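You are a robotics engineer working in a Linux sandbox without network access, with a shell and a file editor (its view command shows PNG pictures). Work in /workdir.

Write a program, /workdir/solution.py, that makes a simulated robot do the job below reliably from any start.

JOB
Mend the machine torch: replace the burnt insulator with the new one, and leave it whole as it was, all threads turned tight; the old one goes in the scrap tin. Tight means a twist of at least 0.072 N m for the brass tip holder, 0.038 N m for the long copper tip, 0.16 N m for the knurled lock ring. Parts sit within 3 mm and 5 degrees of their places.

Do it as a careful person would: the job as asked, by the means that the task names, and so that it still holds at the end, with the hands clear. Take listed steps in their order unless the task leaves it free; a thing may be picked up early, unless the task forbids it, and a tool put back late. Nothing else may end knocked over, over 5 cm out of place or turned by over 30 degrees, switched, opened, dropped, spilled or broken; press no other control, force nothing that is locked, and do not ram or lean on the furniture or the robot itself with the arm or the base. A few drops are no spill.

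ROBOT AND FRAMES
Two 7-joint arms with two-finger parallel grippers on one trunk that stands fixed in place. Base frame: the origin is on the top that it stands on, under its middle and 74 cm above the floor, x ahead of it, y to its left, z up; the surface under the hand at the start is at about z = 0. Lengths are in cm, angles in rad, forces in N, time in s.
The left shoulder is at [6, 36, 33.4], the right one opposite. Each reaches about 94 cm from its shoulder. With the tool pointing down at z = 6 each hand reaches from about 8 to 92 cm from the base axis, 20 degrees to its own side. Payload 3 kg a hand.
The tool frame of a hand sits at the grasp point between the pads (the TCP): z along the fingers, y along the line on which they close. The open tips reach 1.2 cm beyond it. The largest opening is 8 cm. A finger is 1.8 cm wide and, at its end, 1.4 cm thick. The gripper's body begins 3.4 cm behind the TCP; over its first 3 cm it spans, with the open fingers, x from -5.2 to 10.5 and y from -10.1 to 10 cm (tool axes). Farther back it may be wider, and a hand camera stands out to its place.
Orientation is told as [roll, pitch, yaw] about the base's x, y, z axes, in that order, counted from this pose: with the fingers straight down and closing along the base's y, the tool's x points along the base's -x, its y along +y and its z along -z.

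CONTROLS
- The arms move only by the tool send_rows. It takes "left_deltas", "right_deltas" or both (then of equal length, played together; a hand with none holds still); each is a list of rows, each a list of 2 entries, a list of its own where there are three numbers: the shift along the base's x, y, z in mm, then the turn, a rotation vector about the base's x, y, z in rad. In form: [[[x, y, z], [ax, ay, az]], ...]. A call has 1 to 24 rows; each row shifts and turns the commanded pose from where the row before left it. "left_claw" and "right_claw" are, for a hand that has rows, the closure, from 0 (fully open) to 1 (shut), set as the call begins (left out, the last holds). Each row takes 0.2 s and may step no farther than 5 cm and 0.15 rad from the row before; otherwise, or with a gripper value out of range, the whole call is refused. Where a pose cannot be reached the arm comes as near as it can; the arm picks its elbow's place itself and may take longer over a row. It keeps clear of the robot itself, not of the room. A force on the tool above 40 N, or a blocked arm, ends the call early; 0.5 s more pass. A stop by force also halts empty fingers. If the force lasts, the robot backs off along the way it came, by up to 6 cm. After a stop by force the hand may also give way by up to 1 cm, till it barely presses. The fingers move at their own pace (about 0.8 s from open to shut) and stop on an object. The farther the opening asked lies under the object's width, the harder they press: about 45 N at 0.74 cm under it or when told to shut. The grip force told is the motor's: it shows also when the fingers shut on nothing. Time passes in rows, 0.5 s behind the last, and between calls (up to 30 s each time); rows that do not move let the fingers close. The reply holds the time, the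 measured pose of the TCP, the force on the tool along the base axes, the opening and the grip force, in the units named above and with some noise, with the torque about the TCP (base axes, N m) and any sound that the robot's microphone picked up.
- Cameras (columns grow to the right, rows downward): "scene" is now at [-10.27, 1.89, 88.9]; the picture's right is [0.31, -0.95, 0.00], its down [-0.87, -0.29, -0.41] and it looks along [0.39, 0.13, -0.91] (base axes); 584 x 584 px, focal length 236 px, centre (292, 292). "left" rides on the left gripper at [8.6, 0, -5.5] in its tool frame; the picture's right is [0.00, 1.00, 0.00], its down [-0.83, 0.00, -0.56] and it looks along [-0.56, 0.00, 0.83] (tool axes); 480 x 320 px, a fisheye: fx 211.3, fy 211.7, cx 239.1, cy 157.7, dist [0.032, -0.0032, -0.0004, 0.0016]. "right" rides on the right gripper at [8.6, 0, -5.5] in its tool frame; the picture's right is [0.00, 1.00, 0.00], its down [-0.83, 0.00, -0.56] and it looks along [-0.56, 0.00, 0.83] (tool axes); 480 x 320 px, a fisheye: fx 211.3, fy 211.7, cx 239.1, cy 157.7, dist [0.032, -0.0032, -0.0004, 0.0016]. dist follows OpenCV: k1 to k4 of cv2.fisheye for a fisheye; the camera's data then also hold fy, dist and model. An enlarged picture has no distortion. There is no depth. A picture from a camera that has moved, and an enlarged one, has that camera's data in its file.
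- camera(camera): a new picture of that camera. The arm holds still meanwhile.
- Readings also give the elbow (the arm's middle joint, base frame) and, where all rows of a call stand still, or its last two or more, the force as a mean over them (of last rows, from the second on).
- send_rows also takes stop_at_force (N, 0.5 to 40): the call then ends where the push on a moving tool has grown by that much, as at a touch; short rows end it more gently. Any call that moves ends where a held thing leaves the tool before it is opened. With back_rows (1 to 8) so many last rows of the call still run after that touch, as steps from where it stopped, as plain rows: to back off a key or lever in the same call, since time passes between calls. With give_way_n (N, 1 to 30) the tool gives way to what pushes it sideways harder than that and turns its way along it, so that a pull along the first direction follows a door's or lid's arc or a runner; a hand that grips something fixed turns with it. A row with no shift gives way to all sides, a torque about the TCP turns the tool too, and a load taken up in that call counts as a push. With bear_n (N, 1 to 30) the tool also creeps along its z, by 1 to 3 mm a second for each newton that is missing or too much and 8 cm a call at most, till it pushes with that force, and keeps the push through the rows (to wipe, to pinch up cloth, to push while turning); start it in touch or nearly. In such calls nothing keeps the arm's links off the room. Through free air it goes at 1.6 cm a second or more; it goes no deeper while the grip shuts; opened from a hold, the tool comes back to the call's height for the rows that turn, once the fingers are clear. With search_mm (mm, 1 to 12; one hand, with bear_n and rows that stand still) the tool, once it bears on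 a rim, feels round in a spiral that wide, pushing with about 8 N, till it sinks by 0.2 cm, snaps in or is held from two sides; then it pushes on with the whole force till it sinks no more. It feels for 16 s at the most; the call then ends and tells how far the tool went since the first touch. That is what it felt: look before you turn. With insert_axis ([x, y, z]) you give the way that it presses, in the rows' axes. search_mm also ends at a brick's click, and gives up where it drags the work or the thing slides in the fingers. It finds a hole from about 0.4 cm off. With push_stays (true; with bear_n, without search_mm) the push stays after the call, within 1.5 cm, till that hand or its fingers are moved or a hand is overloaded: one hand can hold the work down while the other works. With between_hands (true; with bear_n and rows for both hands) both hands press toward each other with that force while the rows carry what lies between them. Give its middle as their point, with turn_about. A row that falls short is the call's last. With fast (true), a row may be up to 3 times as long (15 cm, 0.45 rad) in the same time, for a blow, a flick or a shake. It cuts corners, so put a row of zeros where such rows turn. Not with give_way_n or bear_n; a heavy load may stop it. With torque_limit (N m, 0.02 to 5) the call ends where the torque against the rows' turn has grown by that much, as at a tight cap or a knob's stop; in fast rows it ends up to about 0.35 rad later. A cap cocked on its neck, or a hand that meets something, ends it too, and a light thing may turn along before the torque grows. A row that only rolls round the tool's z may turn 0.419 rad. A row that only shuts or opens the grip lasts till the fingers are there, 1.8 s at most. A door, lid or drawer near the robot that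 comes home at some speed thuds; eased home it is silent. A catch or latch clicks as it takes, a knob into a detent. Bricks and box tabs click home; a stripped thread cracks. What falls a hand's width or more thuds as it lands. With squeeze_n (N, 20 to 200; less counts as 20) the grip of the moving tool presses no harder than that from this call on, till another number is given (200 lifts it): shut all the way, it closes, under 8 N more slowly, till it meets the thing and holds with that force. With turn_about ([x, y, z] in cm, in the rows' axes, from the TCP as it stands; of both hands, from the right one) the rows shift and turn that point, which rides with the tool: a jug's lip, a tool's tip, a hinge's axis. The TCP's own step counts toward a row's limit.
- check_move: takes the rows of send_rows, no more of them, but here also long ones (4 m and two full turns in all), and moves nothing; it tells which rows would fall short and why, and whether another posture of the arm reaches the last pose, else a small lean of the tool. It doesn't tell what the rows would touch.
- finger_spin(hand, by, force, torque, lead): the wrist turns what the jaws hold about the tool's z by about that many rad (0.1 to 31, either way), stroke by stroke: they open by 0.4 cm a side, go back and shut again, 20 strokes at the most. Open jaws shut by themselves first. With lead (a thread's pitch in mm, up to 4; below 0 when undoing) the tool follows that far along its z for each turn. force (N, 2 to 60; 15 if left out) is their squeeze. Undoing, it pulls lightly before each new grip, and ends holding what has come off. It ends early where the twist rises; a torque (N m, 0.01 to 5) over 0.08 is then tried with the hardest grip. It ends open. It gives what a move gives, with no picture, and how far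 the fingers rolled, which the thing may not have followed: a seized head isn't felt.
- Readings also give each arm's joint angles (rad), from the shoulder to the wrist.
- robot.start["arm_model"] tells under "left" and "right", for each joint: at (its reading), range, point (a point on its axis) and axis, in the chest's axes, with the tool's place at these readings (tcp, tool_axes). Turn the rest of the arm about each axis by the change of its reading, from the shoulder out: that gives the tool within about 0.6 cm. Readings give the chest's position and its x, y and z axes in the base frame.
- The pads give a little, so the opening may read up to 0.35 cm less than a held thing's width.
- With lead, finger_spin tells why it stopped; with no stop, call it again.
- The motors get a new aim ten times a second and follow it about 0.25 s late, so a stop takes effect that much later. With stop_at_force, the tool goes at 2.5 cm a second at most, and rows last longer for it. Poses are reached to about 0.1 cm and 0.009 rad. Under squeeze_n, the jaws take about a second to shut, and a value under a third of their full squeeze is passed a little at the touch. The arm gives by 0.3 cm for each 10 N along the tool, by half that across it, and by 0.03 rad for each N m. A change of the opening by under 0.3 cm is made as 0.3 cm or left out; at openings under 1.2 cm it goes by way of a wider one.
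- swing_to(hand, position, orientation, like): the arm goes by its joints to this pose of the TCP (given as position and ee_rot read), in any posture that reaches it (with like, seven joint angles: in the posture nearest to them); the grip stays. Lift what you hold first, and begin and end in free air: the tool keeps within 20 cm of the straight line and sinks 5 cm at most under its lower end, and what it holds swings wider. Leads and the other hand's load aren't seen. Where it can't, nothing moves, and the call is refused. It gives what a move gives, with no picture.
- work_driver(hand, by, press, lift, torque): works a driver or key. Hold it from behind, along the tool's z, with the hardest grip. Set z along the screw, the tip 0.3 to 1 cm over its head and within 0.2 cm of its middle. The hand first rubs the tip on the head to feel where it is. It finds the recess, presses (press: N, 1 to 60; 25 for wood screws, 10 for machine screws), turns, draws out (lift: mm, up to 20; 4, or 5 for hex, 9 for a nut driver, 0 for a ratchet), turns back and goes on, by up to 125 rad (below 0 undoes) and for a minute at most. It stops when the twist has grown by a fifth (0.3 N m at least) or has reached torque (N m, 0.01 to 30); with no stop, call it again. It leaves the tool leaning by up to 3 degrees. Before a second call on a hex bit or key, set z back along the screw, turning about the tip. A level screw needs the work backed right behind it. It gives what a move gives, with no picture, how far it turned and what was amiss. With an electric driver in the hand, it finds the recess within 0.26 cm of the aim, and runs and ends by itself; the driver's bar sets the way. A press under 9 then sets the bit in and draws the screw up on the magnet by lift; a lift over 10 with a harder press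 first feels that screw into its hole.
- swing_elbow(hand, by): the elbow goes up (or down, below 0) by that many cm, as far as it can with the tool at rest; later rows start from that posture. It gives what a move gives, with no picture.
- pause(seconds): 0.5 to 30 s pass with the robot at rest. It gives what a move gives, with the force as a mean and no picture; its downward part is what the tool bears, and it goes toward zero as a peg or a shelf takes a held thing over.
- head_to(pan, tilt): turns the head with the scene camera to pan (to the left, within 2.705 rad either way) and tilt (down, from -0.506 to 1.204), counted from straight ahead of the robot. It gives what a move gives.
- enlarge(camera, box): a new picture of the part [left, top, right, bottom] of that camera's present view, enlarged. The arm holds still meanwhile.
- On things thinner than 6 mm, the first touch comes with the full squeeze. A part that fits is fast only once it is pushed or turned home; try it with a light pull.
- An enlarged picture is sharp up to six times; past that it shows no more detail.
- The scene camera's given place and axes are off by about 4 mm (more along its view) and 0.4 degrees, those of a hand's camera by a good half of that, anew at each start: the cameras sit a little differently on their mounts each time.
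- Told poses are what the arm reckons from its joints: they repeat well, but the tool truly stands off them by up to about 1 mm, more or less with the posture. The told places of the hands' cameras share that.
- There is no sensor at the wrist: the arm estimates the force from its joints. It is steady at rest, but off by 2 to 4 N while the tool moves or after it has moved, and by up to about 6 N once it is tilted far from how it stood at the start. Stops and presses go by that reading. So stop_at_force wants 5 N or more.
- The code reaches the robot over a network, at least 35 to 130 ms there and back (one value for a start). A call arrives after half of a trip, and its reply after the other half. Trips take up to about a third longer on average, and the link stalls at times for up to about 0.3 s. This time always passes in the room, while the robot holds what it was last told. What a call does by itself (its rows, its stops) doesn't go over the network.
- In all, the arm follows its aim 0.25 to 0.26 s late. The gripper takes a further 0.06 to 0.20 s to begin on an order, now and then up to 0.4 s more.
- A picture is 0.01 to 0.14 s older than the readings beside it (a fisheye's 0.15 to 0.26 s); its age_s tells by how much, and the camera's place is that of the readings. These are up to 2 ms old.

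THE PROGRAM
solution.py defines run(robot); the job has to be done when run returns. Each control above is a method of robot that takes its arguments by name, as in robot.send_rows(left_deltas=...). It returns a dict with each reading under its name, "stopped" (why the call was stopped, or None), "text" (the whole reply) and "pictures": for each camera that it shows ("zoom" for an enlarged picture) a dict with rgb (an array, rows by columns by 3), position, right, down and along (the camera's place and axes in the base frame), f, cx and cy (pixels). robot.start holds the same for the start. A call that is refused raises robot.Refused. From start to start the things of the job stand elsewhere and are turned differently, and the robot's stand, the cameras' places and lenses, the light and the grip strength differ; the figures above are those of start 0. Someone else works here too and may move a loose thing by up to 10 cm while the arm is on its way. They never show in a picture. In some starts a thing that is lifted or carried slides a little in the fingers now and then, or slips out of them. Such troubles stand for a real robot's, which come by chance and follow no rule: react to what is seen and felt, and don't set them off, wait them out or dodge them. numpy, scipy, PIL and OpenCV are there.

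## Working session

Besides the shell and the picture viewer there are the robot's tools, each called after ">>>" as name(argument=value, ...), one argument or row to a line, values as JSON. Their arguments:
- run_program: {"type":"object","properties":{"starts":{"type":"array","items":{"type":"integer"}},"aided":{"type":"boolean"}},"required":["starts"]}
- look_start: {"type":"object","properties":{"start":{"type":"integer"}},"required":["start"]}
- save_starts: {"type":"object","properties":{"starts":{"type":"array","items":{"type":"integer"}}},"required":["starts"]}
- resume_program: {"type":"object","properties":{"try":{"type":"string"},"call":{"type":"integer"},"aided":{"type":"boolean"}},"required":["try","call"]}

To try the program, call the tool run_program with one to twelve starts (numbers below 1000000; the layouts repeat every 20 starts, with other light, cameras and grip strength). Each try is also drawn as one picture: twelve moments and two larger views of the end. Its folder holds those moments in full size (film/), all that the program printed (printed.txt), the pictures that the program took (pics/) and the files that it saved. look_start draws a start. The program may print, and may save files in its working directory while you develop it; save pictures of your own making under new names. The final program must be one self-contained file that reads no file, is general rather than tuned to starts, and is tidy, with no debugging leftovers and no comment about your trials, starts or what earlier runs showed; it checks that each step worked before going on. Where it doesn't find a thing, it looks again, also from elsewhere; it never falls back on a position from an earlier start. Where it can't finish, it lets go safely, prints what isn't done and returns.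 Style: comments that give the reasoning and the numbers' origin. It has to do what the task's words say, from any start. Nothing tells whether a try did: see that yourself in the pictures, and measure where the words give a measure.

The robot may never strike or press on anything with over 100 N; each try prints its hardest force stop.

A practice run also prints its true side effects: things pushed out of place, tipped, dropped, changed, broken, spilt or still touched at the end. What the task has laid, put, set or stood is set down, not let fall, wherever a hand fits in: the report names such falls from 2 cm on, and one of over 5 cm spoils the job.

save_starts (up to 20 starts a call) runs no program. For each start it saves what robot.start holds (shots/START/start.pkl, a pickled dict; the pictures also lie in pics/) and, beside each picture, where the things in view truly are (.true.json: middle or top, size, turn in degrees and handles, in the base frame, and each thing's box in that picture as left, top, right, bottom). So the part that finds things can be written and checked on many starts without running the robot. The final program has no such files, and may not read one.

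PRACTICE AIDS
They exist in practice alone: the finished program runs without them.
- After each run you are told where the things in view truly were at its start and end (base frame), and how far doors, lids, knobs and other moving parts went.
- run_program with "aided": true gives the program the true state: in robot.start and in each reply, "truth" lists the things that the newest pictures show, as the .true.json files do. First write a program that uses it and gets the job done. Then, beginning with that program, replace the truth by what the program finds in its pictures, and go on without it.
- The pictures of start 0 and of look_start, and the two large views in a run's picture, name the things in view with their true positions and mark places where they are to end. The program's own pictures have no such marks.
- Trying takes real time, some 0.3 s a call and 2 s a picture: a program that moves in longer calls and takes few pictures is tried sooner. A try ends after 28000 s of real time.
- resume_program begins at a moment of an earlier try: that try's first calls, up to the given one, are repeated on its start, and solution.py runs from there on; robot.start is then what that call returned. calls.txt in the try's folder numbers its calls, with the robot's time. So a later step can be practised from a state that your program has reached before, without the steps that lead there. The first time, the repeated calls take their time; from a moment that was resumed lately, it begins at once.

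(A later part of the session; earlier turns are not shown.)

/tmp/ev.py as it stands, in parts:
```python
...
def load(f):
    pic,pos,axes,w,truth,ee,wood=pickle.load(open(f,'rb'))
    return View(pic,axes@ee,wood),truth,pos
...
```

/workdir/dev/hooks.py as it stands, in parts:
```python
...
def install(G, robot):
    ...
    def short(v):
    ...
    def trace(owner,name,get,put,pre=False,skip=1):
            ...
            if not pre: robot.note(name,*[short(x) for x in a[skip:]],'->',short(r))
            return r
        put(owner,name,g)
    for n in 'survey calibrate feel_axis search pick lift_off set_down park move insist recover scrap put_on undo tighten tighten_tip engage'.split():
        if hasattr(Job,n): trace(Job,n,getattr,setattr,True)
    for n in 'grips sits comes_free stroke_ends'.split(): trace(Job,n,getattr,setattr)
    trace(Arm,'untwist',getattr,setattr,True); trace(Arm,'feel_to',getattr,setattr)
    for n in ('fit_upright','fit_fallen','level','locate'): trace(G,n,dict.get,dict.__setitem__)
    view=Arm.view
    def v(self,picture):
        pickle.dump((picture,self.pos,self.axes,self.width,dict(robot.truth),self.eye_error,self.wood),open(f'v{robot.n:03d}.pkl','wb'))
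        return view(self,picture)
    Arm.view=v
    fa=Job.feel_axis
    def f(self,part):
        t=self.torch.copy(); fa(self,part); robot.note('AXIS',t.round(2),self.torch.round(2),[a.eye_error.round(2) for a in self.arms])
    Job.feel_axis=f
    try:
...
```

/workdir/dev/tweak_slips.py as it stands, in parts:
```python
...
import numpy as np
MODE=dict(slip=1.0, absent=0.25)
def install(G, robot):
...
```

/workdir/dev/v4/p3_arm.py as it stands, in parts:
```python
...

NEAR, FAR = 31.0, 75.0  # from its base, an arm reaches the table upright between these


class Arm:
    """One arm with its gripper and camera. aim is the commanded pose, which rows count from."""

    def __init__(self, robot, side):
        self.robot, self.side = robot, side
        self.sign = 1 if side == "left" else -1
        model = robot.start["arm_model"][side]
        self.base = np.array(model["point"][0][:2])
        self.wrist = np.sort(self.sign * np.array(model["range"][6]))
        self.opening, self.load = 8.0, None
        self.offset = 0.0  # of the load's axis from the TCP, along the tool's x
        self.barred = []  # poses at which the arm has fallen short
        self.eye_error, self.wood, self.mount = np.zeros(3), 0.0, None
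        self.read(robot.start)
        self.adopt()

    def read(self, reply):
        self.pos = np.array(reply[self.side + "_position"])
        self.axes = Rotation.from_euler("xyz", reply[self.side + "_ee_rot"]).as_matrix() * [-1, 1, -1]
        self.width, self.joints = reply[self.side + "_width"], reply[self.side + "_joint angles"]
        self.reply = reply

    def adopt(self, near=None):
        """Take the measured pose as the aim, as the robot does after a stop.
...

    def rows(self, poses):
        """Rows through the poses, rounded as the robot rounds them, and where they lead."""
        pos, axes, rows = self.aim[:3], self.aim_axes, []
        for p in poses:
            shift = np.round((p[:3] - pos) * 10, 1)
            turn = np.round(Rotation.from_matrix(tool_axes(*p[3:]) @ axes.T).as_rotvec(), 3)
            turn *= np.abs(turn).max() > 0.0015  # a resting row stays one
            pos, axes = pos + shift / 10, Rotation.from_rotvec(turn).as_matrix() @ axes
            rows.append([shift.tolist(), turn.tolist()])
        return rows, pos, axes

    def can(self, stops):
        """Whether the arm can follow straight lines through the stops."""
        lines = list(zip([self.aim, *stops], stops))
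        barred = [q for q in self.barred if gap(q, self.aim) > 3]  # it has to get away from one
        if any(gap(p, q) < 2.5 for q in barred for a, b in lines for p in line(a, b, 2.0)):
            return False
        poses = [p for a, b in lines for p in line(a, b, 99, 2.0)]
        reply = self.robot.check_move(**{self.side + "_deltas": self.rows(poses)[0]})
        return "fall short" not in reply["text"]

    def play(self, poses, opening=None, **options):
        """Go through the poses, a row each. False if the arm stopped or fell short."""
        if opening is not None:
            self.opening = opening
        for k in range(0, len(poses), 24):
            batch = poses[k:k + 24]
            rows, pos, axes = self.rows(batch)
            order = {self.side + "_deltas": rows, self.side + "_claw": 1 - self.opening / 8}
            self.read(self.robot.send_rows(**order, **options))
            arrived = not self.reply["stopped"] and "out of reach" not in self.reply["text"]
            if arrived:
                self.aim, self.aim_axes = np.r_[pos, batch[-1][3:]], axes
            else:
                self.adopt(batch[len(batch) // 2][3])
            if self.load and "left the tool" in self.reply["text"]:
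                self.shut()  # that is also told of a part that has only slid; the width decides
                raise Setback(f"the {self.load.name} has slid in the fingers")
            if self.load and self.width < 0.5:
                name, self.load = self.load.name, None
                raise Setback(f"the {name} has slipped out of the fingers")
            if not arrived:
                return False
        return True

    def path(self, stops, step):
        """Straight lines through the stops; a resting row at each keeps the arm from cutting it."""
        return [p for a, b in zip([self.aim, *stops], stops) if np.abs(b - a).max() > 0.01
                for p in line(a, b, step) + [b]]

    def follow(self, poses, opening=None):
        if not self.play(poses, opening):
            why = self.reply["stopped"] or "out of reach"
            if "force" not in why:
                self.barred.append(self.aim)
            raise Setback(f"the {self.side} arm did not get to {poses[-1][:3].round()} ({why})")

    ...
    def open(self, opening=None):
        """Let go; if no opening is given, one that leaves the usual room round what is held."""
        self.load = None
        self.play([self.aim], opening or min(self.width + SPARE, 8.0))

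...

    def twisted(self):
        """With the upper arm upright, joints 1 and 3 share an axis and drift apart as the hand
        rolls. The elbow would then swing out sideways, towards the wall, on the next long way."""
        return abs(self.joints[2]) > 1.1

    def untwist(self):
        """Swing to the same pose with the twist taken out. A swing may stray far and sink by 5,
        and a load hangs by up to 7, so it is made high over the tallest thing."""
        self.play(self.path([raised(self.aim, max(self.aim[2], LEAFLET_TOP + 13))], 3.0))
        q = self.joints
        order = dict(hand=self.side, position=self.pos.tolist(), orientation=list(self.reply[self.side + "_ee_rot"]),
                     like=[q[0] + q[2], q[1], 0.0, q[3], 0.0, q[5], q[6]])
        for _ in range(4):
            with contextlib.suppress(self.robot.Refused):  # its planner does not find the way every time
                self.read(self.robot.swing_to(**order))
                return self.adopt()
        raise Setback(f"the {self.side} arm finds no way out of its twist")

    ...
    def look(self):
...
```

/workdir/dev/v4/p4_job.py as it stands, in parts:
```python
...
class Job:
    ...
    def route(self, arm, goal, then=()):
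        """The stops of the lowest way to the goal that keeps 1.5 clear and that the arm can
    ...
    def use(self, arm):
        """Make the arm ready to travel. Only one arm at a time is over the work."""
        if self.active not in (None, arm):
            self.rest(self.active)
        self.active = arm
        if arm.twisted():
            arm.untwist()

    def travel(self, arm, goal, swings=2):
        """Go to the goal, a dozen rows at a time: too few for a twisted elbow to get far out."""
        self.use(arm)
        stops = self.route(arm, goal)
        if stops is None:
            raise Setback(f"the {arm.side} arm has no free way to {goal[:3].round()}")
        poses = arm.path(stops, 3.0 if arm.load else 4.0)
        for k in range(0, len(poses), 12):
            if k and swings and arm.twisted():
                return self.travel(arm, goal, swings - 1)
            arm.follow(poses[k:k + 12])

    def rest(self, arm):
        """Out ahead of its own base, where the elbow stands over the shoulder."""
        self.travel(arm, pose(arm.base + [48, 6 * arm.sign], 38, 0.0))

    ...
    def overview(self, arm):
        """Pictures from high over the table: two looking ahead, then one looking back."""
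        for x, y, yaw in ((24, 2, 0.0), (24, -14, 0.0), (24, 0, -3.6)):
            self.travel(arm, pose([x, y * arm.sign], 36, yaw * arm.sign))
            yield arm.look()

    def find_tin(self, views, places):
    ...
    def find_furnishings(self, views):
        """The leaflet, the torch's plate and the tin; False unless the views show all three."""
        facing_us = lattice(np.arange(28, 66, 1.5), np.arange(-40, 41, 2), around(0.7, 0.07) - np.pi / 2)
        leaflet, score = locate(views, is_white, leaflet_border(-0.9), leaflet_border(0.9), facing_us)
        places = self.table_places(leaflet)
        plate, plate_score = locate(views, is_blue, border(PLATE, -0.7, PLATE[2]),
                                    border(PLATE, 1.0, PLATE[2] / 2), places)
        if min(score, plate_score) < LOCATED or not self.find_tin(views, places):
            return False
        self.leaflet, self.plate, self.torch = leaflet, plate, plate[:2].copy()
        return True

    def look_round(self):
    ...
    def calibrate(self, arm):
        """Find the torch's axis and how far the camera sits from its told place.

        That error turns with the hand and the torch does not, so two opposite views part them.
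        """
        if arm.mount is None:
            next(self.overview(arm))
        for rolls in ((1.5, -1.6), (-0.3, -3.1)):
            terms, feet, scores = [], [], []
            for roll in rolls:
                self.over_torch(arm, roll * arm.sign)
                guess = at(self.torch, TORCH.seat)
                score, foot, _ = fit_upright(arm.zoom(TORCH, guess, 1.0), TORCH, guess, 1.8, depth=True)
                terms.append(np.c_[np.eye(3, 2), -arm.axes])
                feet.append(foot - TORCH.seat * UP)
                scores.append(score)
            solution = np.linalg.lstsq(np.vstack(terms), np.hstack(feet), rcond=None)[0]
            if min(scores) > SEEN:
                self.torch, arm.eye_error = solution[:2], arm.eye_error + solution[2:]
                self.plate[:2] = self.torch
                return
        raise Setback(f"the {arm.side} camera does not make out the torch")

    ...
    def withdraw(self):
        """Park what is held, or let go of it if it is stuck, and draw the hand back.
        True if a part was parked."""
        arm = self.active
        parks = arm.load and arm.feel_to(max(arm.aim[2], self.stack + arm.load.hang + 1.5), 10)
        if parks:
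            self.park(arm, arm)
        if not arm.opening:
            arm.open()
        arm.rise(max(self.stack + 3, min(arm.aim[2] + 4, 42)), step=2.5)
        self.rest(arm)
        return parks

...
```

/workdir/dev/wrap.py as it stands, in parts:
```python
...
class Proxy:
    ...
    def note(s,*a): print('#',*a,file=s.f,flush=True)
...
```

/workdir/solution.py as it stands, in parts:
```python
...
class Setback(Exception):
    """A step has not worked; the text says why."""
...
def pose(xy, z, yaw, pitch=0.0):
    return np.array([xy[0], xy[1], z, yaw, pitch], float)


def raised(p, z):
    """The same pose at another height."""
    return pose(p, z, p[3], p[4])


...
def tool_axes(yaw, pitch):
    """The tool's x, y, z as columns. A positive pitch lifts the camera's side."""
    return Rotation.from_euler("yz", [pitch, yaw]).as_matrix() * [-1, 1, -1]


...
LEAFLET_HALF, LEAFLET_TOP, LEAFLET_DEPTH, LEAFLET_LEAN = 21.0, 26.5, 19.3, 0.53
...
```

```bash
cd /workdir && python - <<'P'
def sub(path, old, new):
    s=open(path).read(); assert s.count(old)==1,(path,old,s.count(old)); open(path,'w').write(s.replace(old,new))
A='dev/p3_arm.py'; J='dev/p4_job.py'
sub(A,'''NEAR, FAR = 31.0, 75.0  # from its base, an arm reaches the table upright between these
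''','''NEAR, FAR = 31.0, 75.0  # from its base, an arm reaches the table upright between these
# The torch is fixed to the bench, whose right end stands against a wall 65 from it. An elbow
# measures 10 from its joint; 3 more are kept. Till the torch is found, it gets 8 past its shoulder.
WALL, ELBOW_ROOM = 65 - 10 - 3, 8
''')
sub(A,'''        model = robot.start["arm_model"][side]
        self.base = np.array(model["point"][0][:2])
        self.wrist = np.sort(self.sign * np.array(model["range"][6]))
''','''        self.model = robot.start["arm_model"][side]
        self.base = np.array(self.model["point"][0][:2])
        self.wrist = np.sort(self.sign * np.array(self.model["range"][6]))
        self.least_y = self.base[1] - ELBOW_ROOM if side == "right" else -np.inf  # of the elbow
''')
sub(A,'''    def rows(self, poses):
''','''    def skeleton(self, joints):
        """A point on each joint's axis and the TCP; the joints' axes and the tool's three."""
        model = self.model
        points, axes = np.vstack([model["point"], model["tcp"]]), np.vstack([model["axis"], model["tool_axes"]])
        for k in range(6, -1, -1):
            turn = Rotation.from_rotvec(axes[k] * (joints[k] - model["at"][k])).as_matrix().T
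            points[k:], axes[k:] = points[k] + (points[k:] - points[k]) @ turn, axes[k:] @ turn
        return points + self.robot.start["chest position"], axes

    def elbows(self, poses):
        """Where the elbow will be at each pose, to 2: the arm follows by the least change of its joints."""
        joints = np.array(self.joints)
        for p in poses:
            for share in (0.5, 1, 1):
                points, axes = self.skeleton(joints)
                miss = np.r_[p[:3] - points[7], Rotation.from_matrix(tool_axes(*p[3:]) @ axes[7:]).as_rotvec()]
                jacobian = np.c_[np.cross(axes[:7], points[7] - points[:7]), axes[:7]].T
                joints += share * np.linalg.pinv(jacobian) @ miss
            yield points[3]

    def off_wall(self, poses):
        """Whether the elbow keeps its distance from the wall on that way, or at least gets no nearer."""
        now, *then = (y for _, y, _ in self.elbows([self.aim, *poses]))
        return all(y > min(self.least_y, now - 0.3) for y in then)

    def rows(self, poses):
''')
sub(A,'''        return "fall short" not in reply["text"]
''','''        return "fall short" not in reply["text"] and self.off_wall(self.path(stops, 4.0))
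''')
sub(A,'''            batch = poses[k:k + 24]
''','''            batch = poses[k:k + 24]
            if not self.off_wall(batch):
                self.lift_elbow()
                if not self.off_wall(batch):
                    raise Setback("the elbow would meet the wall")
''')
s=open(A).read(); a=s.index('    def twisted(self):'); b=s.index('        q = self.joints\n        order')
s=s[:a]+'''    def lift_elbow(self):
        self.read(self.robot.swing_elbow(hand=self.side, by=20))
        self.adopt(self.aim[3])

    def straighten(self):
        """Rolling the hand swings the elbow sideways, and long ways then swing it farther. The third
        joint tells by how much. Beyond 1.1 the elbow may not come back the way it went."""
        if abs(self.joints[2]) > 0.5:
            self.lift_elbow()
        if abs(self.joints[2]) > 1.1:
            self.untwist()

    def untwist(self):
        """Swing to the same pose with the third joint's turn given to the first, which shares its axis
        when the upper arm is upright. A swing may stray far and sink by 5, and a load hangs by up to 7,
        so it is made that high over the leaflet, or as high as the wall allows."""
        heights = np.linspace(max(self.aim[2], LEAFLET_TOP + 13), self.aim[2], 8)
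        self.play(next(filter(self.off_wall, (self.path([raised(self.aim, z)], 3.0) for z in heights))))
'''+s[b:]
open(A,'w').write(s)
sub(J,'''        if arm.twisted():
            arm.untwist()
''','''        arm.straighten()
''')
s=open(J).read(); a=s.index('    def travel(self'); b=s.index('    def rest(self')
s=s[:a]+'''    def travel(self, arm, goal):
        self.use(arm)
        stops = self.route(arm, goal)
        if stops is None:
            raise Setback(f"the {arm.side} arm has no free way to {goal[:3].round()}")
        arm.follow(arm.path(stops, 3.0 if arm.load else 4.0))

'''+s[b:]
open(J,'w').write(s)
sub(J,'''            self.travel(arm, pose([x, y * arm.sign], 36, yaw * arm.sign))
            yield arm.look()
''','''            goal = pose([x, y * arm.sign], 36, yaw * arm.sign)
            self.use(arm)
            if self.route(arm, goal):
                self.travel(arm, goal)
                yield arm.look()
''')
sub(J,'''        if arm.mount is None:
            next(self.overview(arm))
''','''        if arm.mount is None and not any(self.overview(arm)):
            raise Setback(f"the {arm.side} camera gets no view of the table")
''')
sub(J,'''        self.leaflet, self.plate, self.torch = leaflet, plate, plate[:2].copy()
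''','''        self.leaflet, self.plate, self.torch = leaflet, plate, plate[:2].copy()
        self.arms[1].least_y = self.torch[1] - WALL
''')
sub(J,'min(arm.aim[2] + 4, 42)','min(arm.aim[2] + 4, 30)')
sub('dev/hooks.py','''    view=Arm.view
''','''    trace(Arm,'lift_elbow',getattr,setattr,True)
    ow=Arm.off_wall
    def o(self,poses):
        r=ow(self,poses)
        if not r: robot.note('WALL',short(self.aim),short(poses[-1]),round(min(e[1] for e in self.elbows(poses)),1),round(self.least_y,1))
        return r
    Arm.off_wall=o
    play=Arm.play
    def pl(self,poses,*a,**k):
        E=np.array(list(self.elbows(poses))); r=play(self,poses,*a,**k)
        if r and len(poses):
            err=np.linalg.norm(E[-1]-self.reply[self.side+'_elbow'])
            if err>1.5 or E[:,1].min()<self.least_y+3: robot.note('ELBOW',self.side[0],'err',round(err,1),'margin',round(E[:,1].min()-self.least_y,1),len(poses))
        return r
    Arm.play=pl
    view=Arm.view
''')
P
dev/build.sh dev; python - <<'P'
import pickle,time,numpy as np
G={}; exec(open('/workdir/solution.py').read().split('# ======== DEV')[0],G)
class R: start=pickle.load(open('/workdir/shots/0/start.pkl','rb'))
for side in('left','right'):
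    a=G['Arm'](R,side); print(a.skeleton(np.array(a.joints))[0][[3,7]],R.start[side+'_elbow'],a.pos)
P=G['pose']; a.joints=[0.3,0.6,0.8,2.3,-0.9,0.6,-0.1]; a.aim=P([22.1,11.87],7,1.913)
ps=a.path([P([22.1,11.87],11,1.913),P([39.81,-18.08],26,0.848)],4); t=time.time(); print(list(a.elbows(ps))[-1],len(ps),time.time()-t,a.off_wall(ps),a.off_wall([]))
P
```

```text
[[16.34123781 34.70954692 64.34622166]
 [62.37257832 28.43363762 32.50726642]] [16.3, 34.69, 64.41] [62.38 28.45 32.5 ]
[[ 15.65096001 -34.99338613  64.58291539]
 [ 61.50773017 -29.9086146   31.75325209]] [15.69, -35.01, 64.6] [ 61.53 -29.88  31.77]
[ 10.60724809 -52.68341577  61.10623809] 13 0.01211857795715332 False True
```

```bash
cd /workdir && cp dev/tweak_slips.py dev/tweak.py && sed -i 's/absent=0.25/absent=0.0/' dev/tweak.py
```

```text
(no output)
```

>>> run_program(
  starts=[24,28,44,48,38,39,31,32,33,35,36,40],
  aided=true,
)

```text
start 24: the program ran to its end; ended at 1029 s after 653 calls; force stops 0; side effects: none; picture: runs/033_start24/film.png
truly, at the start (base frame, cm): new insulator middle [16.3, 5.0, 0.5], turned 64.0 degrees; long copper nozzle middle [32.0, 8.0, 9.8], turned -90.0 degrees; long copper tip middle [32.0, 8.0, 12.5], turned -90.0 degrees; knurled lock ring middle [32.0, 8.0, 5.4], turned -90.0 degrees; scrap tin top [26.5, 26.5, 0.4], turned -70.0 degrees; torch leaflet middle [55.2, 3.8, 13.3], turned -93.0 degrees; scrap tin middle [26.5, 26.5, 1.5], turned -70.0 degrees
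truly, at the end (base frame, cm): new insulator middle [16.3, 5.0, 0.5], turned 64.0 degrees; gas diffuser middle [32.0, 8.0, 8.8], turned -90.0 degrees; long copper nozzle middle [31.0, -5.1, 4.4], turned -113.0 degrees; brass tip holder middle [28.2, 8.7, 2.1], turned 69.0 degrees; long copper tip middle [26.7, 8.8, 1.1], turned 69.0 degrees; knurled lock ring middle [31.0, -5.1, 0.9], turned -112.0 degrees; burnt insulator middle [32.0, 8.0, 7.5], turned -90.0 degrees; scrap tin top [26.5, 26.5, 0.4], turned -70.0 degrees; mug middle [66.0, 56.0, 4.8], turned 50.0 degrees
Stopped, as the fingers do not find the tip holder. Not done: take off the tip holder, take off the gas diffuser, scrap the burnt insulator, fit the new insulator, fit the gas diffuser, fit the tip holder, tighten the tip holder, tighten the tip, fit the nozzle, tighten the lock ring, clear the hands.

start 28: the program ran to its end; ended at 1173 s after 797 calls; force stops 0; side effects: none; picture: runs/033_start28/film.png
truly, at the start (base frame, cm): new insulator middle [33.6, -18.9, 0.5], turned 87.0 degrees; long copper nozzle middle [32.0, 8.0, 9.8], turned -90.0 degrees; long copper tip middle [32.0, 8.0, 12.5], turned -90.0 degrees; knurled lock ring middle [32.0, 8.0, 5.4], turned -90.0 degrees; scrap tin top [36.0, 23.0, 0.4], turned -121.0 degrees; torch leaflet middle [62.1, 13.0, 13.3], turned -102.0 degrees; mug middle [66.0, 56.0, 4.8], turned 50.0 degrees
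truly, at the end (base frame, cm): new insulator middle [33.6, -18.9, 0.5], turned 87.0 degrees; gas diffuser middle [33.1, -8.0, 0.8], turned 119.0 degrees; long copper nozzle middle [17.6, 11.1, 4.4], turned -90.0 degrees; brass tip holder middle [31.6, -10.2, 0.8], turned 2.0 degrees; long copper tip middle [31.6, -8.3, 0.8], turned 2.0 degrees; knurled lock ring middle [17.6, 11.1, 0.9], turned -54.0 degrees; burnt insulator middle [36.2, 23.0, 0.9], turned -33.0 degrees; scrap tin top [36.0, 23.0, 0.4], turned -121.0 degrees; mug middle [66.0, 56.0, 4.8], turned 50.0 degrees; torch leaflet middle [62.1, 13.0, 13.3], turned -102.0 degrees
Stopped, as the fingers do not find the burnt insulator. Not done: scrap the burnt insulator, fit the new insulator, fit the gas diffuser, fit the tip holder, tighten the tip holder, tighten the tip, fit the nozzle, tighten the lock ring, clear the hands.

start 44: the program ran to its end; ended at 13 s after 82 calls; force stops 0; side effects: none; picture: runs/033_start44/film.png
truly, at the start (base frame, cm): new insulator middle [16.3, 5.0, 0.5], turned 64.0 degrees; long copper nozzle middle [32.0, 8.0, 9.8], turned -90.0 degrees; long copper tip middle [32.0, 8.0, 12.5], turned -90.0 degrees; knurled lock ring middle [32.0, 8.0, 5.4], turned -90.0 degrees; scrap tin top [26.5, 26.5, 0.4], turned -70.0 degrees; torch leaflet middle [55.2, 3.8, 13.3], turned -93.0 degrees; scrap tin middle [26.5, 26.5, 1.5], turned -70.0 degrees; mug middle [66.0, 56.0, 4.8], turned 50.0 degrees
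truly, at the end (base frame, cm): new insulator middle [16.3, 5.0, 0.5], turned 64.0 degrees; long copper nozzle middle [32.0, 8.0, 9.8], turned -90.0 degrees; long copper tip middle [32.0, 8.0, 12.5], turned -90.0 degrees; knurled lock ring middle [32.0, 8.0, 5.4], turned -90.0 degrees; scrap tin top [26.5, 26.5, 0.4], turned -70.0 degrees; scrap tin middle [26.5, 26.5, 1.5], turned -70.0 degrees; mug middle [66.0, 56.0, 4.8], turned 50.0 degrees; torch leaflet middle [55.2, 3.8, 13.3], turned -93.0 degrees
Stopped, as the right arm has no free way to [ 54. -42.  38.]. Not done: find the things, undo the lock ring, take off the nozzle, feel for the stem's axis, take off the tip holder, take off the gas diffuser, scrap the burnt insulator, fit the new insulator, fit the gas diffuser, fit the tip holder, tighten the tip holder, tighten the tip, fit the nozzle, tighten the lock ring, clear the hands.

start 48: the program ran to its end; ended at 1168 s after 841 calls; force stops 0; side effects: tr burnt was dropped, not set down; picture: runs/033_start48/film.png
truly, at the start (base frame, cm): new insulator middle [33.6, -18.9, 0.5], turned 87.0 degrees; long copper nozzle middle [32.0, 8.0, 9.8], turned -90.0 degrees; long copper tip middle [32.0, 8.0, 12.5], turned -90.0 degrees; knurled lock ring middle [32.0, 8.0, 5.4], turned -90.0 degrees; scrap tin top [36.0, 23.0, 0.4], turned -121.0 degrees; torch leaflet middle [62.1, 13.0, 13.3], turned -102.0 degrees; scrap tin middle [36.0, 23.0, 1.5], turned -121.0 degrees; mug middle [66.0, 56.0, 4.8], turned 50.0 degrees
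truly, at the end (base frame, cm): new insulator middle [33.6, -18.9, 0.5], turned 87.0 degrees; gas diffuser middle [21.2, -0.7, 0.8], turned -142.0 degrees; long copper nozzle middle [37.0, -5.0, 4.4], turned -138.0 degrees; brass tip holder middle [24.5, 9.6, 1.1], turned 42.0 degrees; long copper tip middle [24.5, 9.6, 3.0], turned 42.0 degrees; knurled lock ring middle [37.0, -5.0, 0.9], turned 17.0 degrees; burnt insulator middle [33.0, 12.0, 1.3], turned -74.0 degrees; scrap tin top [36.0, 23.0, 0.4], turned -121.0 degrees; mug middle [66.0, 56.0, 4.8], turned 50.0 degrees; torch leaflet middle [62.1, 13.0, 13.3], turned -102.0 degrees
Stopped, as the fingers do not find the burnt insulator. Not done: scrap the burnt insulator, fit the new insulator, fit the gas diffuser, fit the tip holder, tighten the tip holder, tighten the tip, fit the nozzle, tighten the lock ring, clear the hands.

start 38: the program ran to its end; ended at 715 s after 437 calls; force stops 0; side effects: tr burnt was dropped, not set down; picture: runs/033_start38/film.png
truly, at the start (base frame, cm): new insulator middle [22.4, -12.4, 0.5], turned 76.0 degrees; long copper nozzle middle [27.0, 3.0, 9.8], turned -90.0 degrees; long copper tip middle [27.0, 3.0, 12.5], turned -90.0 degrees; knurled lock ring middle [27.0, 3.0, 5.4], turned -90.0 degrees; scrap tin top [25.4, 32.1, 0.4], turned -53.0 degrees; torch leaflet middle [53.9, -10.0, 13.3], turned -75.0 degrees; mug middle [61.0, 51.0, 4.8], turned 50.0 degrees; scrap tin middle [25.4, 32.1, 1.5], turned -53.0 degrees
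truly, at the end (base frame, cm): new insulator middle [22.4, -12.4, 0.5], turned 76.0 degrees; gas diffuser middle [33.9, -13.0, 0.8], turned -147.0 degrees; long copper nozzle middle [36.0, 16.0, 4.4], turned -113.0 degrees; brass tip holder middle [31.0, -5.5, 1.1], turned 156.0 degrees; long copper tip middle [31.0, -5.5, 3.0], turned 156.0 degrees; knurled lock ring middle [35.9, 16.0, 0.9], turned -83.0 degrees; burnt insulator middle [30.9, -8.0, 0.9], turned -131.0 degrees; scrap tin top [25.4, 32.1, 0.4], turned -53.0 degrees; mug middle [61.0, 51.0, 4.8], turned 50.0 degrees; torch leaflet middle [53.9, -10.0, 13.3], turned -75.0 degrees
Stopped, as no hand can get at the burnt insulator. Not done: scrap the burnt insulator, fit the new insulator, fit the gas diffuser, fit the tip holder, tighten the tip holder, tighten the tip, fit the nozzle, tighten the lock ring, clear the hands.

start 39: the program ran to its end; ended at 1739 s after 1096 calls; force stops 0; side effects: none; picture: runs/033_start39/film.png
truly, at the start (base frame, cm): new insulator middle [29.6, -14.7, 0.5], turned -78.0 degrees; long copper nozzle middle [27.0, 3.0, 9.8], turned -90.0 degrees; knurled lock ring middle [27.0, 3.0, 5.4], turned -90.0 degrees; scrap tin top [29.7, 19.4, 0.4], turned -85.0 degrees; torch leaflet middle [50.2, 14.6, 13.3], turned -85.0 degrees; mug middle [61.0, 51.0, 4.8], turned 50.0 degrees; scrap tin middle [29.7, 19.4, 1.5], turned -85.0 degrees
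truly, at the end (base frame, cm): gas diffuser middle [27.0, 3.0, 8.8], turned -169.0 degrees; long copper nozzle middle [27.0, 3.0, 9.8], turned -165.0 degrees; brass tip holder middle [27.0, 3.0, 10.7], turned -48.0 degrees; long copper tip middle [27.0, 3.0, 12.5], turned -48.0 degrees; knurled lock ring middle [27.0, 3.0, 5.4], turned -130.0 degrees; burnt insulator middle [29.7, 19.5, 0.9], turned 178.0 degrees; scrap tin top [29.7, 19.4, 0.4], turned -85.0 degrees; mug middle [61.0, 51.0, 4.8], turned 50.0 degrees; torch leaflet middle [50.2, 14.6, 13.3], turned -85.0 degrees
The torch is mended and tight, and the burnt insulator is in the tin.

start 31: the program ran to its end; ended at 1204 s after 782 calls; force stops 0; side effects: none; picture: runs/033_start31/film.png
truly, at the start (base frame, cm): new insulator middle [29.8, -18.3, 0.5], turned -86.0 degrees; long copper nozzle middle [32.0, -2.0, 9.8], turned -90.0 degrees; long copper tip middle [32.0, -2.0, 12.5], turned -90.0 degrees; knurled lock ring middle [32.0, -2.0, 5.4], turned -90.0 degrees; scrap tin top [22.0, 12.1, 0.4], turned -126.0 degrees; mug middle [66.0, 46.0, 4.8], turned 50.0 degrees; torch leaflet middle [59.6, -3.8, 13.3], turned -108.0 degrees
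truly, at the end (base frame, cm): new insulator middle [32.0, -2.0, 7.5], turned -122.0 degrees; gas diffuser middle [32.0, -2.0, 8.8], turned -163.0 degrees; long copper nozzle middle [31.8, -15.5, 1.5], turned 2.0 degrees; brass tip holder middle [32.0, -2.0, 10.7], turned -6.0 degrees; long copper tip middle [32.0, -2.0, 12.5], turned -6.0 degrees; knurled lock ring middle [33.1, -19.2, 1.9], turned -161.0 degrees; burnt insulator middle [22.0, 12.0, 0.9], turned -147.0 degrees; scrap tin top [22.0, 12.1, 0.4], turned -126.0 degrees; mug middle [66.0, 46.0, 4.8], turned 50.0 degrees
Stopped, as the nozzle is not where it was. Not done: fit the nozzle, tighten the lock ring, clear the hands.

start 32: the program ran to its end; ended at 1005 s after 718 calls; force stops 0; side effects: none; picture: runs/033_start32/film.png
truly, at the start (base frame, cm): new insulator middle [31.3, -15.4, 0.5], turned -176.0 degrees; long copper nozzle middle [27.0, -2.0, 9.8], turned -90.0 degrees; long copper tip middle [27.0, -2.0, 12.5], turned -90.0 degrees; knurled lock ring middle [27.0, -2.0, 5.4], turned -90.0 degrees; scrap tin top [28.6, 17.0, 0.4], turned -57.0 degrees; torch leaflet middle [55.3, -11.2, 13.3], turned -106.0 degrees; mug middle [61.0, 46.0, 4.8], turned 50.0 degrees; scrap tin middle [28.6, 17.0, 1.5], turned -57.0 degrees
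truly, at the end (base frame, cm): new insulator middle [27.0, -2.0, 7.5], turned -153.0 degrees; gas diffuser middle [45.2, -4.6, 0.8], turned 137.0 degrees; long copper nozzle middle [40.1, 4.0, 4.4], turned -118.0 degrees; brass tip holder middle [23.0, -14.9, 1.1], turned -177.0 degrees; long copper tip middle [23.0, -14.9, 3.0], turned -177.0 degrees; knurled lock ring middle [40.1, 4.0, 0.9], turned -111.0 degrees; burnt insulator middle [28.4, 17.1, 0.9], turned -128.0 degrees; scrap tin top [28.6, 17.0, 0.4], turned -57.0 degrees; mug middle [61.0, 46.0, 4.8], turned 50.0 degrees; torch leaflet middle [55.3, -11.2, 13.3], turned -106.0 degrees
Stopped, as no hand can get at the gas diffuser. Not done: fit the gas diffuser, fit the tip holder, tighten the tip holder, tighten the tip, fit the nozzle, tighten the lock ring, clear the hands.

start 33: the program ran to its end; ended at 1350 s after 759 calls; force stops 0; side effects: none; picture: runs/033_start33/film.png
truly, at the start (base frame, cm): new insulator middle [36.4, -16.3, 0.5], turned 116.0 degrees; long copper nozzle middle [32.0, -7.0, 9.8], turned -90.0 degrees; long copper tip middle [32.0, -7.0, 12.5], turned -90.0 degrees; knurled lock ring middle [32.0, -7.0, 5.4], turned -90.0 degrees; scrap tin top [23.7, 10.6, 0.4], turned -82.0 degrees; torch leaflet middle [52.8, 6.6, 13.3], turned -92.0 degrees; mug middle [66.0, 41.0, 4.8], turned 50.0 degrees
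truly, at the end (base frame, cm): gas diffuser middle [32.0, -7.0, 8.8], turned 100.0 degrees; long copper nozzle middle [32.0, -7.0, 9.8], turned -170.0 degrees; brass tip holder middle [32.0, -7.0, 10.7], turned -170.0 degrees; long copper tip middle [32.0, -7.0, 12.5], turned -170.0 degrees; knurled lock ring middle [32.0, -7.0, 5.4], turned -54.0 degrees; burnt insulator middle [23.6, 10.5, 0.9], turned -58.0 degrees; scrap tin top [23.7, 10.6, 0.4], turned -82.0 degrees; mug middle [66.0, 41.0, 4.8], turned 50.0 degrees
The torch is mended and tight, and the burnt insulator is in the tin.

start 35: the program ran to its end; ended at 1383 s after 815 calls; force stops 0; side effects: none; picture: runs/033_start35/film.png
truly, at the start (base frame, cm): new insulator middle [38.3, -13.8, 0.5], turned -38.0 degrees; long copper nozzle middle [27.0, -7.0, 9.8], turned -90.0 degrees; long copper tip middle [27.0, -7.0, 12.5], turned -90.0 degrees; knurled lock ring middle [27.0, -7.0, 5.4], turned -90.0 degrees; scrap tin top [19.4, 15.1, 0.4], turned -102.0 degrees; torch leaflet middle [56.5, -13.1, 13.3], turned -78.0 degrees; mug middle [61.0, 41.0, 4.8], turned 50.0 degrees
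truly, at the end (base frame, cm): gas diffuser middle [27.0, -7.0, 8.8], turned 96.0 degrees; long copper nozzle middle [27.0, -7.0, 9.8], turned -145.0 degrees; brass tip holder middle [27.0, -7.0, 10.7], turned 70.0 degrees; long copper tip middle [27.0, -7.0, 12.5], turned 70.0 degrees; knurled lock ring middle [27.0, -7.0, 5.4], turned -151.0 degrees; burnt insulator middle [19.5, 15.5, 0.9], turned -51.0 degrees; scrap tin top [19.4, 15.1, 0.4], turned -102.0 degrees; mug middle [61.0, 41.0, 4.8], turned 50.0 degrees; torch leaflet middle [56.5, -13.1, 13.3], turned -78.0 degrees
The torch is mended and tight, and the burnt insulator is in the tin.

start 36: the program ran to its end; ended at 810 s after 502 calls; force stops 0; side effects: none; picture: runs/033_start36/film.png
truly, at the start (base frame, cm): new insulator middle [25.2, -22.7, 0.5], turned -105.0 degrees; long copper nozzle middle [32.0, -12.0, 9.8], turned -90.0 degrees; long copper tip middle [32.0, -12.0, 12.5], turned -90.0 degrees; knurled lock ring middle [32.0, -12.0, 5.4], turned -90.0 degrees; scrap tin top [21.8, 13.0, 0.4], turned -90.0 degrees; torch leaflet middle [51.7, -4.0, 13.3], turned -90.0 degrees
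truly, at the end (base frame, cm): new insulator middle [32.0, -12.0, 7.5], turned 51.0 degrees; gas diffuser middle [3.5, -5.9, 0.9], turned -127.0 degrees; long copper nozzle middle [33.0, 1.9, 4.4], turned -148.0 degrees; brass tip holder middle [26.6, -11.6, 1.3], turned -109.0 degrees; long copper tip middle [24.8, -11.3, 0.7], turned -109.0 degrees; knurled lock ring middle [32.9, 2.0, 0.9], turned -125.0 degrees; burnt insulator middle [21.8, 13.2, 0.9], turned 167.0 degrees; scrap tin top [21.8, 13.0, 0.4], turned -90.0 degrees; scrap tin middle [21.8, 13.0, 1.5], turned -90.0 degrees
Stopped, as the left arm did not get to [ -1. -12.  25.] (out of reach). Not done: fit the gas diffuser, fit the tip holder, tighten the tip holder, tighten the tip, fit the nozzle, tighten the lock ring, clear the hands.

start 40: the program ran to its end; ended at 1059 s after 740 calls; force stops 0; side effects: none; picture: runs/033_start40/film.png
truly, at the start (base frame, cm): new insulator middle [19.9, -12.7, 0.5], turned 115.0 degrees; long copper nozzle middle [32.0, -2.0, 9.8], turned -90.0 degrees; long copper tip middle [32.0, -2.0, 12.5], turned -90.0 degrees; knurled lock ring middle [32.0, -2.0, 5.4], turned -90.0 degrees; scrap tin top [37.6, 26.0, 0.4], turned -59.0 degrees; torch leaflet middle [52.7, -10.3, 13.3], turned -73.0 degrees; scrap tin middle [37.6, 26.0, 1.5], turned -59.0 degrees; mug middle [66.0, 46.0, 4.8], turned 50.0 degrees
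truly, at the end (base frame, cm): new insulator middle [19.9, -12.7, 0.5], turned 115.0 degrees; gas diffuser middle [20.0, 3.1, 0.8], turned -109.0 degrees; long copper nozzle middle [34.0, -16.0, 4.4], turned -97.0 degrees; brass tip holder middle [32.9, 10.7, 1.1], turned -152.0 degrees; long copper tip middle [32.9, 10.7, 3.0], turned -152.0 degrees; knurled lock ring middle [34.0, -16.0, 0.9], turned -49.0 degrees; burnt insulator middle [38.0, 25.7, 0.9], turned -39.0 degrees; scrap tin top [37.6, 26.0, 0.4], turned -59.0 degrees; mug middle [66.0, 46.0, 4.8], turned 50.0 degrees; torch leaflet middle [52.7, -10.3, 13.3], turned -73.0 degrees; scrap tin middle [37.6, 26.0, 1.5], turned -59.0 degrees
Stopped, as the fingers do not find the burnt insulator. Not done: scrap the burnt insulator, fit the new insulator, fit the gas diffuser, fit the tip holder, tighten the tip holder, tighten the tip, fit the nozzle, tighten the lock ring, clear the hands.
```

```bash
cd /workdir && cat > dev/v.sh <<'P'
#!/bin/bash
# v.sh RUN FROM TO : compact view of log lines
sed -n "$2,$3p" /workdir/runs/$1/log.txt | grep -vE '^[0-9]+ (camera|enlarg|check_) [lr] +(camera|box|every|$)' | sed -E 's/(hardest press|stops so far)[^|]*\|?//g; s/ F\[[^]]*\] T\[[^]]*\]//; s/ g[0-9.]+ / /; s/ e\[[^,]*,([^,]*),([^]]*)\]/ (\1 \2)/; s/send_r //; s/stopped in row ([0-9]+) \([a-z]* hand\): (.{0,30}).{0,100}/STOP\1:\2/; s/ tip\[[^]]*\] y[-0-9]* t[0-9]*//; s/by=20 .{0,150}/ELB/; s/position=.*//; s/  +/ /g' | cut -c1-${W:-190}
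P
chmod +x dev/v.sh; dev/v.sh 033_start44 1 60; grep -h '^# ELBOW' runs/033_*/log.txt | awk '{print $3, $5}' | sort -k2 -n -r | head -12 | tr '\n' ';'; echo; grep -c '^# WALL' runs/033_*/log.txt; grep -c '>> untwist' runs/033_*/log.txt | tr '\n' ' '
```

```text
# >> insist survey None
# >> survey None
2 l t1.6 p[54.03,42.0,37.94] (0.002 0.0) w8.0 E[7,37,66] Q[-0.1,-0.2,-0.1,2.2,-0.0,1.2,-0.1] 
# >> lift_elbow
4 swing_ r t2.5 p[48.3,-4.74,36.07] (-0.002 0.002) w8.0 E[12,-34,66] Q[1.2,-0.1,-0.6,2.1,-0.1,1.1,0.7] ELB
# WALL [48.3,-4.74,36.07,0.0,-0.0] [24.0,-2.0,36.0,-0.0,0.0] -45.7 -44.0
# WALL [48.3,-4.74,36.07,0.0,-0.0] [24.0,-2.0,36.0,-0.0,0.0] -45.7 -44.0
# WALL [48.3,-4.74,36.07,0.0,-0.0] [24.0,-2.0,36.0,0.0,-0.0] -45.7 -44.0
# WALL [48.3,-4.74,36.07,0.0,-0.0] [24.0,-2.0,36.0,-0.0,0.0] -45.7 -44.0
# >> lift_elbow
9 swing_ r t3.7 p[48.29,-4.74,36.08] (-0.002 0.002) w8.0 E[12,-34,66] Q[1.2,-0.1,-0.6,2.1,-0.1,1.1,0.7] ELB
# >> lift_elbow
11 swing_ r t4.6 p[48.29,-4.74,36.08] (-0.002 0.002) w8.0 E[12,-34,66] Q[1.2,-0.1,-0.6,2.1,-0.1,1.1,0.7] ELB
13 r t7.0 p[23.98,14.05,36.06] (-0.002 0.002) w8.0 E[8,-30,66] Q[1.4,-0.1,-0.2,2.1,-0.0,1.1,1.2] 
# WALL [24.0,14.0,36.0,-0.0,0.0] [24.0,0.0,36.0,3.6,0.0] -45.9 -44.0
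# WALL [24.0,14.0,36.0,-0.0,0.0] [24.0,0.0,36.0,3.6,0.0] -44.2 -44.0
# WALL [24.0,14.0,36.0,-0.0,0.0] [24.0,0.0,36.0,3.6,0.0] -47.6 -44.0
# WALL [24.0,14.0,36.0,-0.0,0.0] [24.0,0.0,36.0,3.6,0.0] -46.6 -44.0
# WALL [24.0,14.0,36.0,-0.0,0.0] [54.0,-42.0,38.0,0.0,0.0] -49.6 -44.0
# WALL [24.0,14.0,36.0,-0.0,0.0] [54.0,-42.0,38.0,0.0,0.0] -49.6 -44.0
# WALL [24.0,14.0,36.0,-0.0,0.0] [54.0,-42.0,38.0,-0.0,0.0] -49.6 -44.0
# WALL [24.0,14.0,36.0,-0.0,0.0] [54.0,-42.0,38.0,0.0,0.0] -50.8 -44.0
# !! survey Setback the right arm has no free way to [ 54. -42. 38.]
# >> recover None
# WALL [24.0,14.0,36.0,-0.0,0.0] [54.0,-42.0,38.0,0.0,0.0] -49.6 -44.0
# WALL [24.0,14.0,36.0,-0.0,0.0] [54.0,-42.0,38.0,0.0,0.0] -49.6 -44.0
# WALL [24.0,14.0,36.0,-0.0,0.0] [54.0,-42.0,38.0,-0.0,0.0] -49.6 -44.0
# WALL [24.0,14.0,36.0,-0.0,0.0] [54.0,-42.0,38.0,0.0,0.0] -50.8 -44.0
# !! recover Setback the right arm has no free way to [ 54. -42. 38.]
# >> recover None
# WALL [24.0,14.0,36.0,-0.0,0.0] [54.0,-42.0,38.0,0.0,0.0] -49.6 -44.0
# WALL [24.0,14.0,36.0,-0.0,0.0] [54.0,-42.0,38.0,0.0,0.0] -49.6 -44.0
# WALL [24.0,14.0,36.0,-0.0,0.0] [54.0,-42.0,38.0,-0.0,0.0] -49.6 -44.0
# WALL [24.0,14.0,36.0,-0.0,0.0] [54.0,-42.0,38.0,0.0,0.0] -50.8 -44.0
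# !! recover Setback the right arm has no free way to [ 54. -42. 38.]
l 22.9;l 22.5;l 14.4;l 11.5;l 11.3;l 7.3;l 6.2;l 3.9;l 3.2;l 2.5;l 2.2;l 2.2;
runs/033_start24/log.txt:3
runs/033_start28/log.txt:7
runs/033_start31/log.txt:0
runs/033_start32/log.txt:0
runs/033_start33/log.txt:0
runs/033_start35/log.txt:0
runs/033_start36/log.txt:0
runs/033_start38/log.txt:0
runs/033_start39/log.txt:0
runs/033_start40/log.txt:0
runs/033_start44/log.txt:72
runs/033_start48/log.txt:3
runs/033_start24/log.txt:0 runs/033_start28/log.txt:0 runs/033_start31/log.txt:7 runs/033_start32/log.txt:0 runs/033_start33/log.txt:0 runs/033_start35/log.txt:0 runs/033_start36/log.txt:1 runs/033_start38/log.txt:0 runs/033_start39/log.txt:0 runs/033_start40/log.txt:0 runs/033_start44/log.txt:0 runs/033_start48/log.txt:0 
```

```bash
cd /workdir && grep '^# ELBOW' runs/033_*/log.txt | awk '{print substr($1,10,7),$3, $5,$7,$8}' | sort -k2,2 -k3,3nr | awk '{c[$2]++; if(c[$2]<=12) print}'; grep -B2 -A1 '^# ELBOW l err [12][0-9]\.' runs/033_*/log.txt | sed -E 's/ F\[[^]]*\] T\[[^]]*\]//' | cut -c10-190 | head -30
```

```text
start36 l 22.9 inf 18
start31 l 22.5 inf 31
start31 l 14.4 inf 20
start33 l 11.5 inf 1
start33 l 11.3 inf 15
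start31 l 7.3 inf 17
start35 l 6.2 inf 17
start35 l 3.9 inf 4
start33 l 3.2 inf 1
start31 l 2.5 inf 9
start31 l 2.2 inf 4
start35 l 2.2 inf 21
start28 r 0.6 2.9 16
start24 r 0.4 0.6 27
start24 r 0.4 2.8 8
start24 r 0.3 1.0 14
start24 r 0.3 2.1 27
start28 r 0.3 0.4 40
start28 r 0.3 0.8 27
start28 r 0.3 0.8 41
start28 r 0.3 0.9 27
start28 r 0.3 1.3 27
start48 r 0.3 1.9 27
start48 r 0.3 3.0 27
start31/log.txt-546 check_ l  every row is in reach 
start31/log.txt-547 send_r l t859.4 p[32.15,-15.93,7.59] e[0.002,-0.52,0.469] w3.34 g0.0 E[8,12,55] Q[1.7,0.6,-0.5,2.0,-0.4,0.7,2.1]   
start31/log.txt:# ELBOW l err 14.4 margin inf 20
start31/log.txt-548 send_r l t863.3 p[32.09,-15.91,1.61] e[0.002,-0.52,0.469] w3.34 g0.1 E[1,8,49] Q[1.9,0.9,-0.7,2.0,0.1,0.6,1.8] stop_at_force=8  

start31/log.txt-722 send_r l t1144.8 p[44.01,5.68,4.11] e[-0.005,-0.517,-0.094] w4.2 g0.2 E[33,42,51] Q[-0.5,0.9,1.1,2.4,-2.1,0.9,2.1] stop_at_force=8  
start31/log.txt-723 send_r l t1146.7 p[44.07,5.74,1.72] e[-0.004,-0.519,-0.094] w4.2 g0.2 E[34,43,48] Q[-0.5,1.0,1.0,2.4,-2.1,0.9,2.1] stop_at_force=8  
start31/log.txt:# ELBOW l err 22.5 margin inf 31
start31/log.txt-# feel_to 1.64 8 -> True

start33/log.txt-679 send_r l t1187.7 p[31.96,-7.25,6.18] e[0.002,0.876,-1.429] w3.84 g20.0 E[9,7,48] Q[1.6,0.9,-0.6,1.6,0.1,1.5,-0.5] squeeze_n=20  
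start33/log.txt-680 send_r l t1192.0 p[31.71,-6.91,6.13] e[0.004,0.874,2.754] w3.84 g20.5 E[8,15,58] Q[1.7,0.5,-0.5,2.4,-2.1,0.5,-0.2]   ring[32.0,-7.0,5.9] y-176 t0
start33/log.txt:# ELBOW l err 11.3 margin inf 15
start33/log.txt-681 send_r l t1196.9 p[31.98,-7.27,6.17] e[-0.003,0.88,-1.431] w4.9 g0.0 E[13,8,49] Q[1.4,0.8,-0.3,1.6,-0.0,1.5,-0.3]   

start33/log.txt-725 send_r l t1305.9 p[31.73,-6.97,5.67] e[0.009,0.878,3.037] w3.84 g20.7 E[-5,11,51] Q[2.3,0.9,-1.1,2.4,-1.4,0.1,-0.4]   ring[32.0,-7.0,5.4] y77 t0
start33/log.txt-726 send_r l t1307.1 p[31.73,-6.94,5.66] e[0.002,0.878,2.89] w3.84 g20.2 E[-1,11,54] Q[2.1,0.7,-1.0,2.3,-1.9,0.2,-0.1]   ring[32.0,-7.0,5.4] y68 t0
start33/log.txt:# ELBOW l err 11.5 margin inf 1
start33/log.txt-727 send_r l t1308.0 p[31.74,-6.92,5.67] e[0.005,0.875,2.756] w3.84 g19.5 E[1,12,55] Q[2.0,0.7,-0.9,2.3,-2.2,0.3,0.1]   ring[32.0,-7.0,5.4] y60 t0

start36/log.txt-477 check_ l  every row is in reach 
start36/log.txt-478 send_r l t785.7 p[-1.0,-11.86,4.87] e[-0.005,0.44,-2.227] w3.24 g0.0 E[22,11,48] Q[0.7,1.0,1.1,2.1,-1.0,1.4,0.2]   
start36/log.txt:# ELBOW l err 22.9 margin inf 18
start36/log.txt-479 send_r l t788.5 p[-1.02,-11.88,1.63] e[-0.005,0.44,-2.227] w3.24 g0.0 E[22,10,46] Q[0.8,1.0,1.0,2.0,-1.1,1.3,0.3] stop_at_force=8  
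```

```bash
cd /workdir && for r in 24 28 40 48 38 31 32 36; do echo "== $r"; grep -n '^# \(SLIP\|!! insist\|!! take\|>> insist\|>> search\|>> move\)\|left the tool' runs/033_start$r/log.txt | sed -E 's/# //; s/>> //; s/insist //' | cut -c1-60 | tail -16 | tr '\n' '|'; echo; done
```

```text
== 24
18:search new|67:unscrew lock ring|145:take_off nozzle|161:SLIP nozzle [31.2 -3.2 27.   0.6  0. ]|184:search nozzle|192:<lambda> None|205:take_off tip|270:SLIP tip holder [30.9  8.3 15.   3.7  0. ]|297:search tip|394:search tip|485:search tip|577:search tip|677:search tip|776:search tip|871:search tip|943:<lambda> None|
== 28
234:take_off tip|299:SLIP tip holder [32.   1.6 17.   2.5  0. ]|324:search tip|382:take_off gas|400:SLIP gas diffuser [34.5  4.  15.   0.5  0. ]|425:search gas|434:scrap burnt|455:SLIP burnt insulator [36.2 23.1 11.   2.   0. ]|478:search burnt|538:search burnt|661:search burnt|792:search burnt|917:search burnt|1046:search burnt|1170:search burnt|1273:<lambda> None|
== 40
172:<lambda> None|185:take_off tip|243:SLIP tip holder [32.8  9.5 17.  -1.  -0. ]|270:search tip|289:take_off gas|316:scrap burnt|336:SLIP burnt insulator [37.9 25.6  9.7 -0.1  0. ]|364:search burnt|464:move burnt l|512:search burnt|630:search burnt|748:search burnt|868:search burnt|994:search burnt|1116:search burnt|1215:<lambda> None|
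== 48
341:SLIP tip holder [24.4  9.6 17.   2.3  0. ]|368:search tip|389:take_off gas|406:SLIP gas diffuser [21.  -1.   9.2  0.1  0. ]|431:search gas|443:scrap burnt|461:SLIP burnt insulator [32.  8. 15.  1.  0.]|483:search burnt|611:search burnt|743:search burnt|875:search burnt|1009:search burnt|1108:move burnt r|1156:search burnt|1286:search burnt|1393:<lambda> None|
== 38
404:SLIP burnt insulator [27.6  1.7 15.  -1.1  0. ]|428:search burnt|442:move burnt r|493:search burnt|508:move burnt r|559:search burnt|573:move burnt r|624:search burnt|639:move burnt r|690:search burnt|704:move burnt r|755:search burnt|769:move burnt r|820:search burnt|834:move burnt r|867:<lambda> None|
== 31
653:put_on tip|673:SLIP tip holder [ 20.  -10.   14.5  -0.6   0. ]|697:search tip|713:move tip l|745:search tip|795:move tip l|827:search tip|870:screw_home tip holder|936:tighten_tip None|945:put_on nozzle|965:SLIP nozzle [44.1  5.9 19.2  0.1  0. ]|989:search nozzle|998:move nozzle l|1028:search nozzle|1036:move nozzle l|1154:<lambda> None|
== 32
611:SLIP gas diffuser [33.  -6.9 15.  -0.2  0. ]|635:search gas|709:move gas l|737:search gas|809:move gas l|839:search gas|868:move gas l|895:search gas|924:move gas l|953:search gas|982:move gas l|1009:search gas|1081:move gas l|1111:search gas|1183:move gas l|1194:<lambda> None|
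== 36
236:SLIP tip holder [ 31.2 -11.9  17.    0.    0. ]|259:search tip|311:take_off gas|329:SLIP gas diffuser [ 30.5 -10.7  15.   -1.2   0. ]|354:search gas|440:scrap burnt|481:SLIP burnt insulator [20.  -2.1  2.4  0.9  0. ]|509:search burnt|574:put_on new|600:SLIP new insulator [ 25.2 -22.6  15.   -0.2   0. ]|624:search new|634:move new l|688:put_on gas|690:move gas l|731:SLIP gas diffuser [ -1.  -11.9  16.4  -2.2   0.4]|761:<lambda> None|
```

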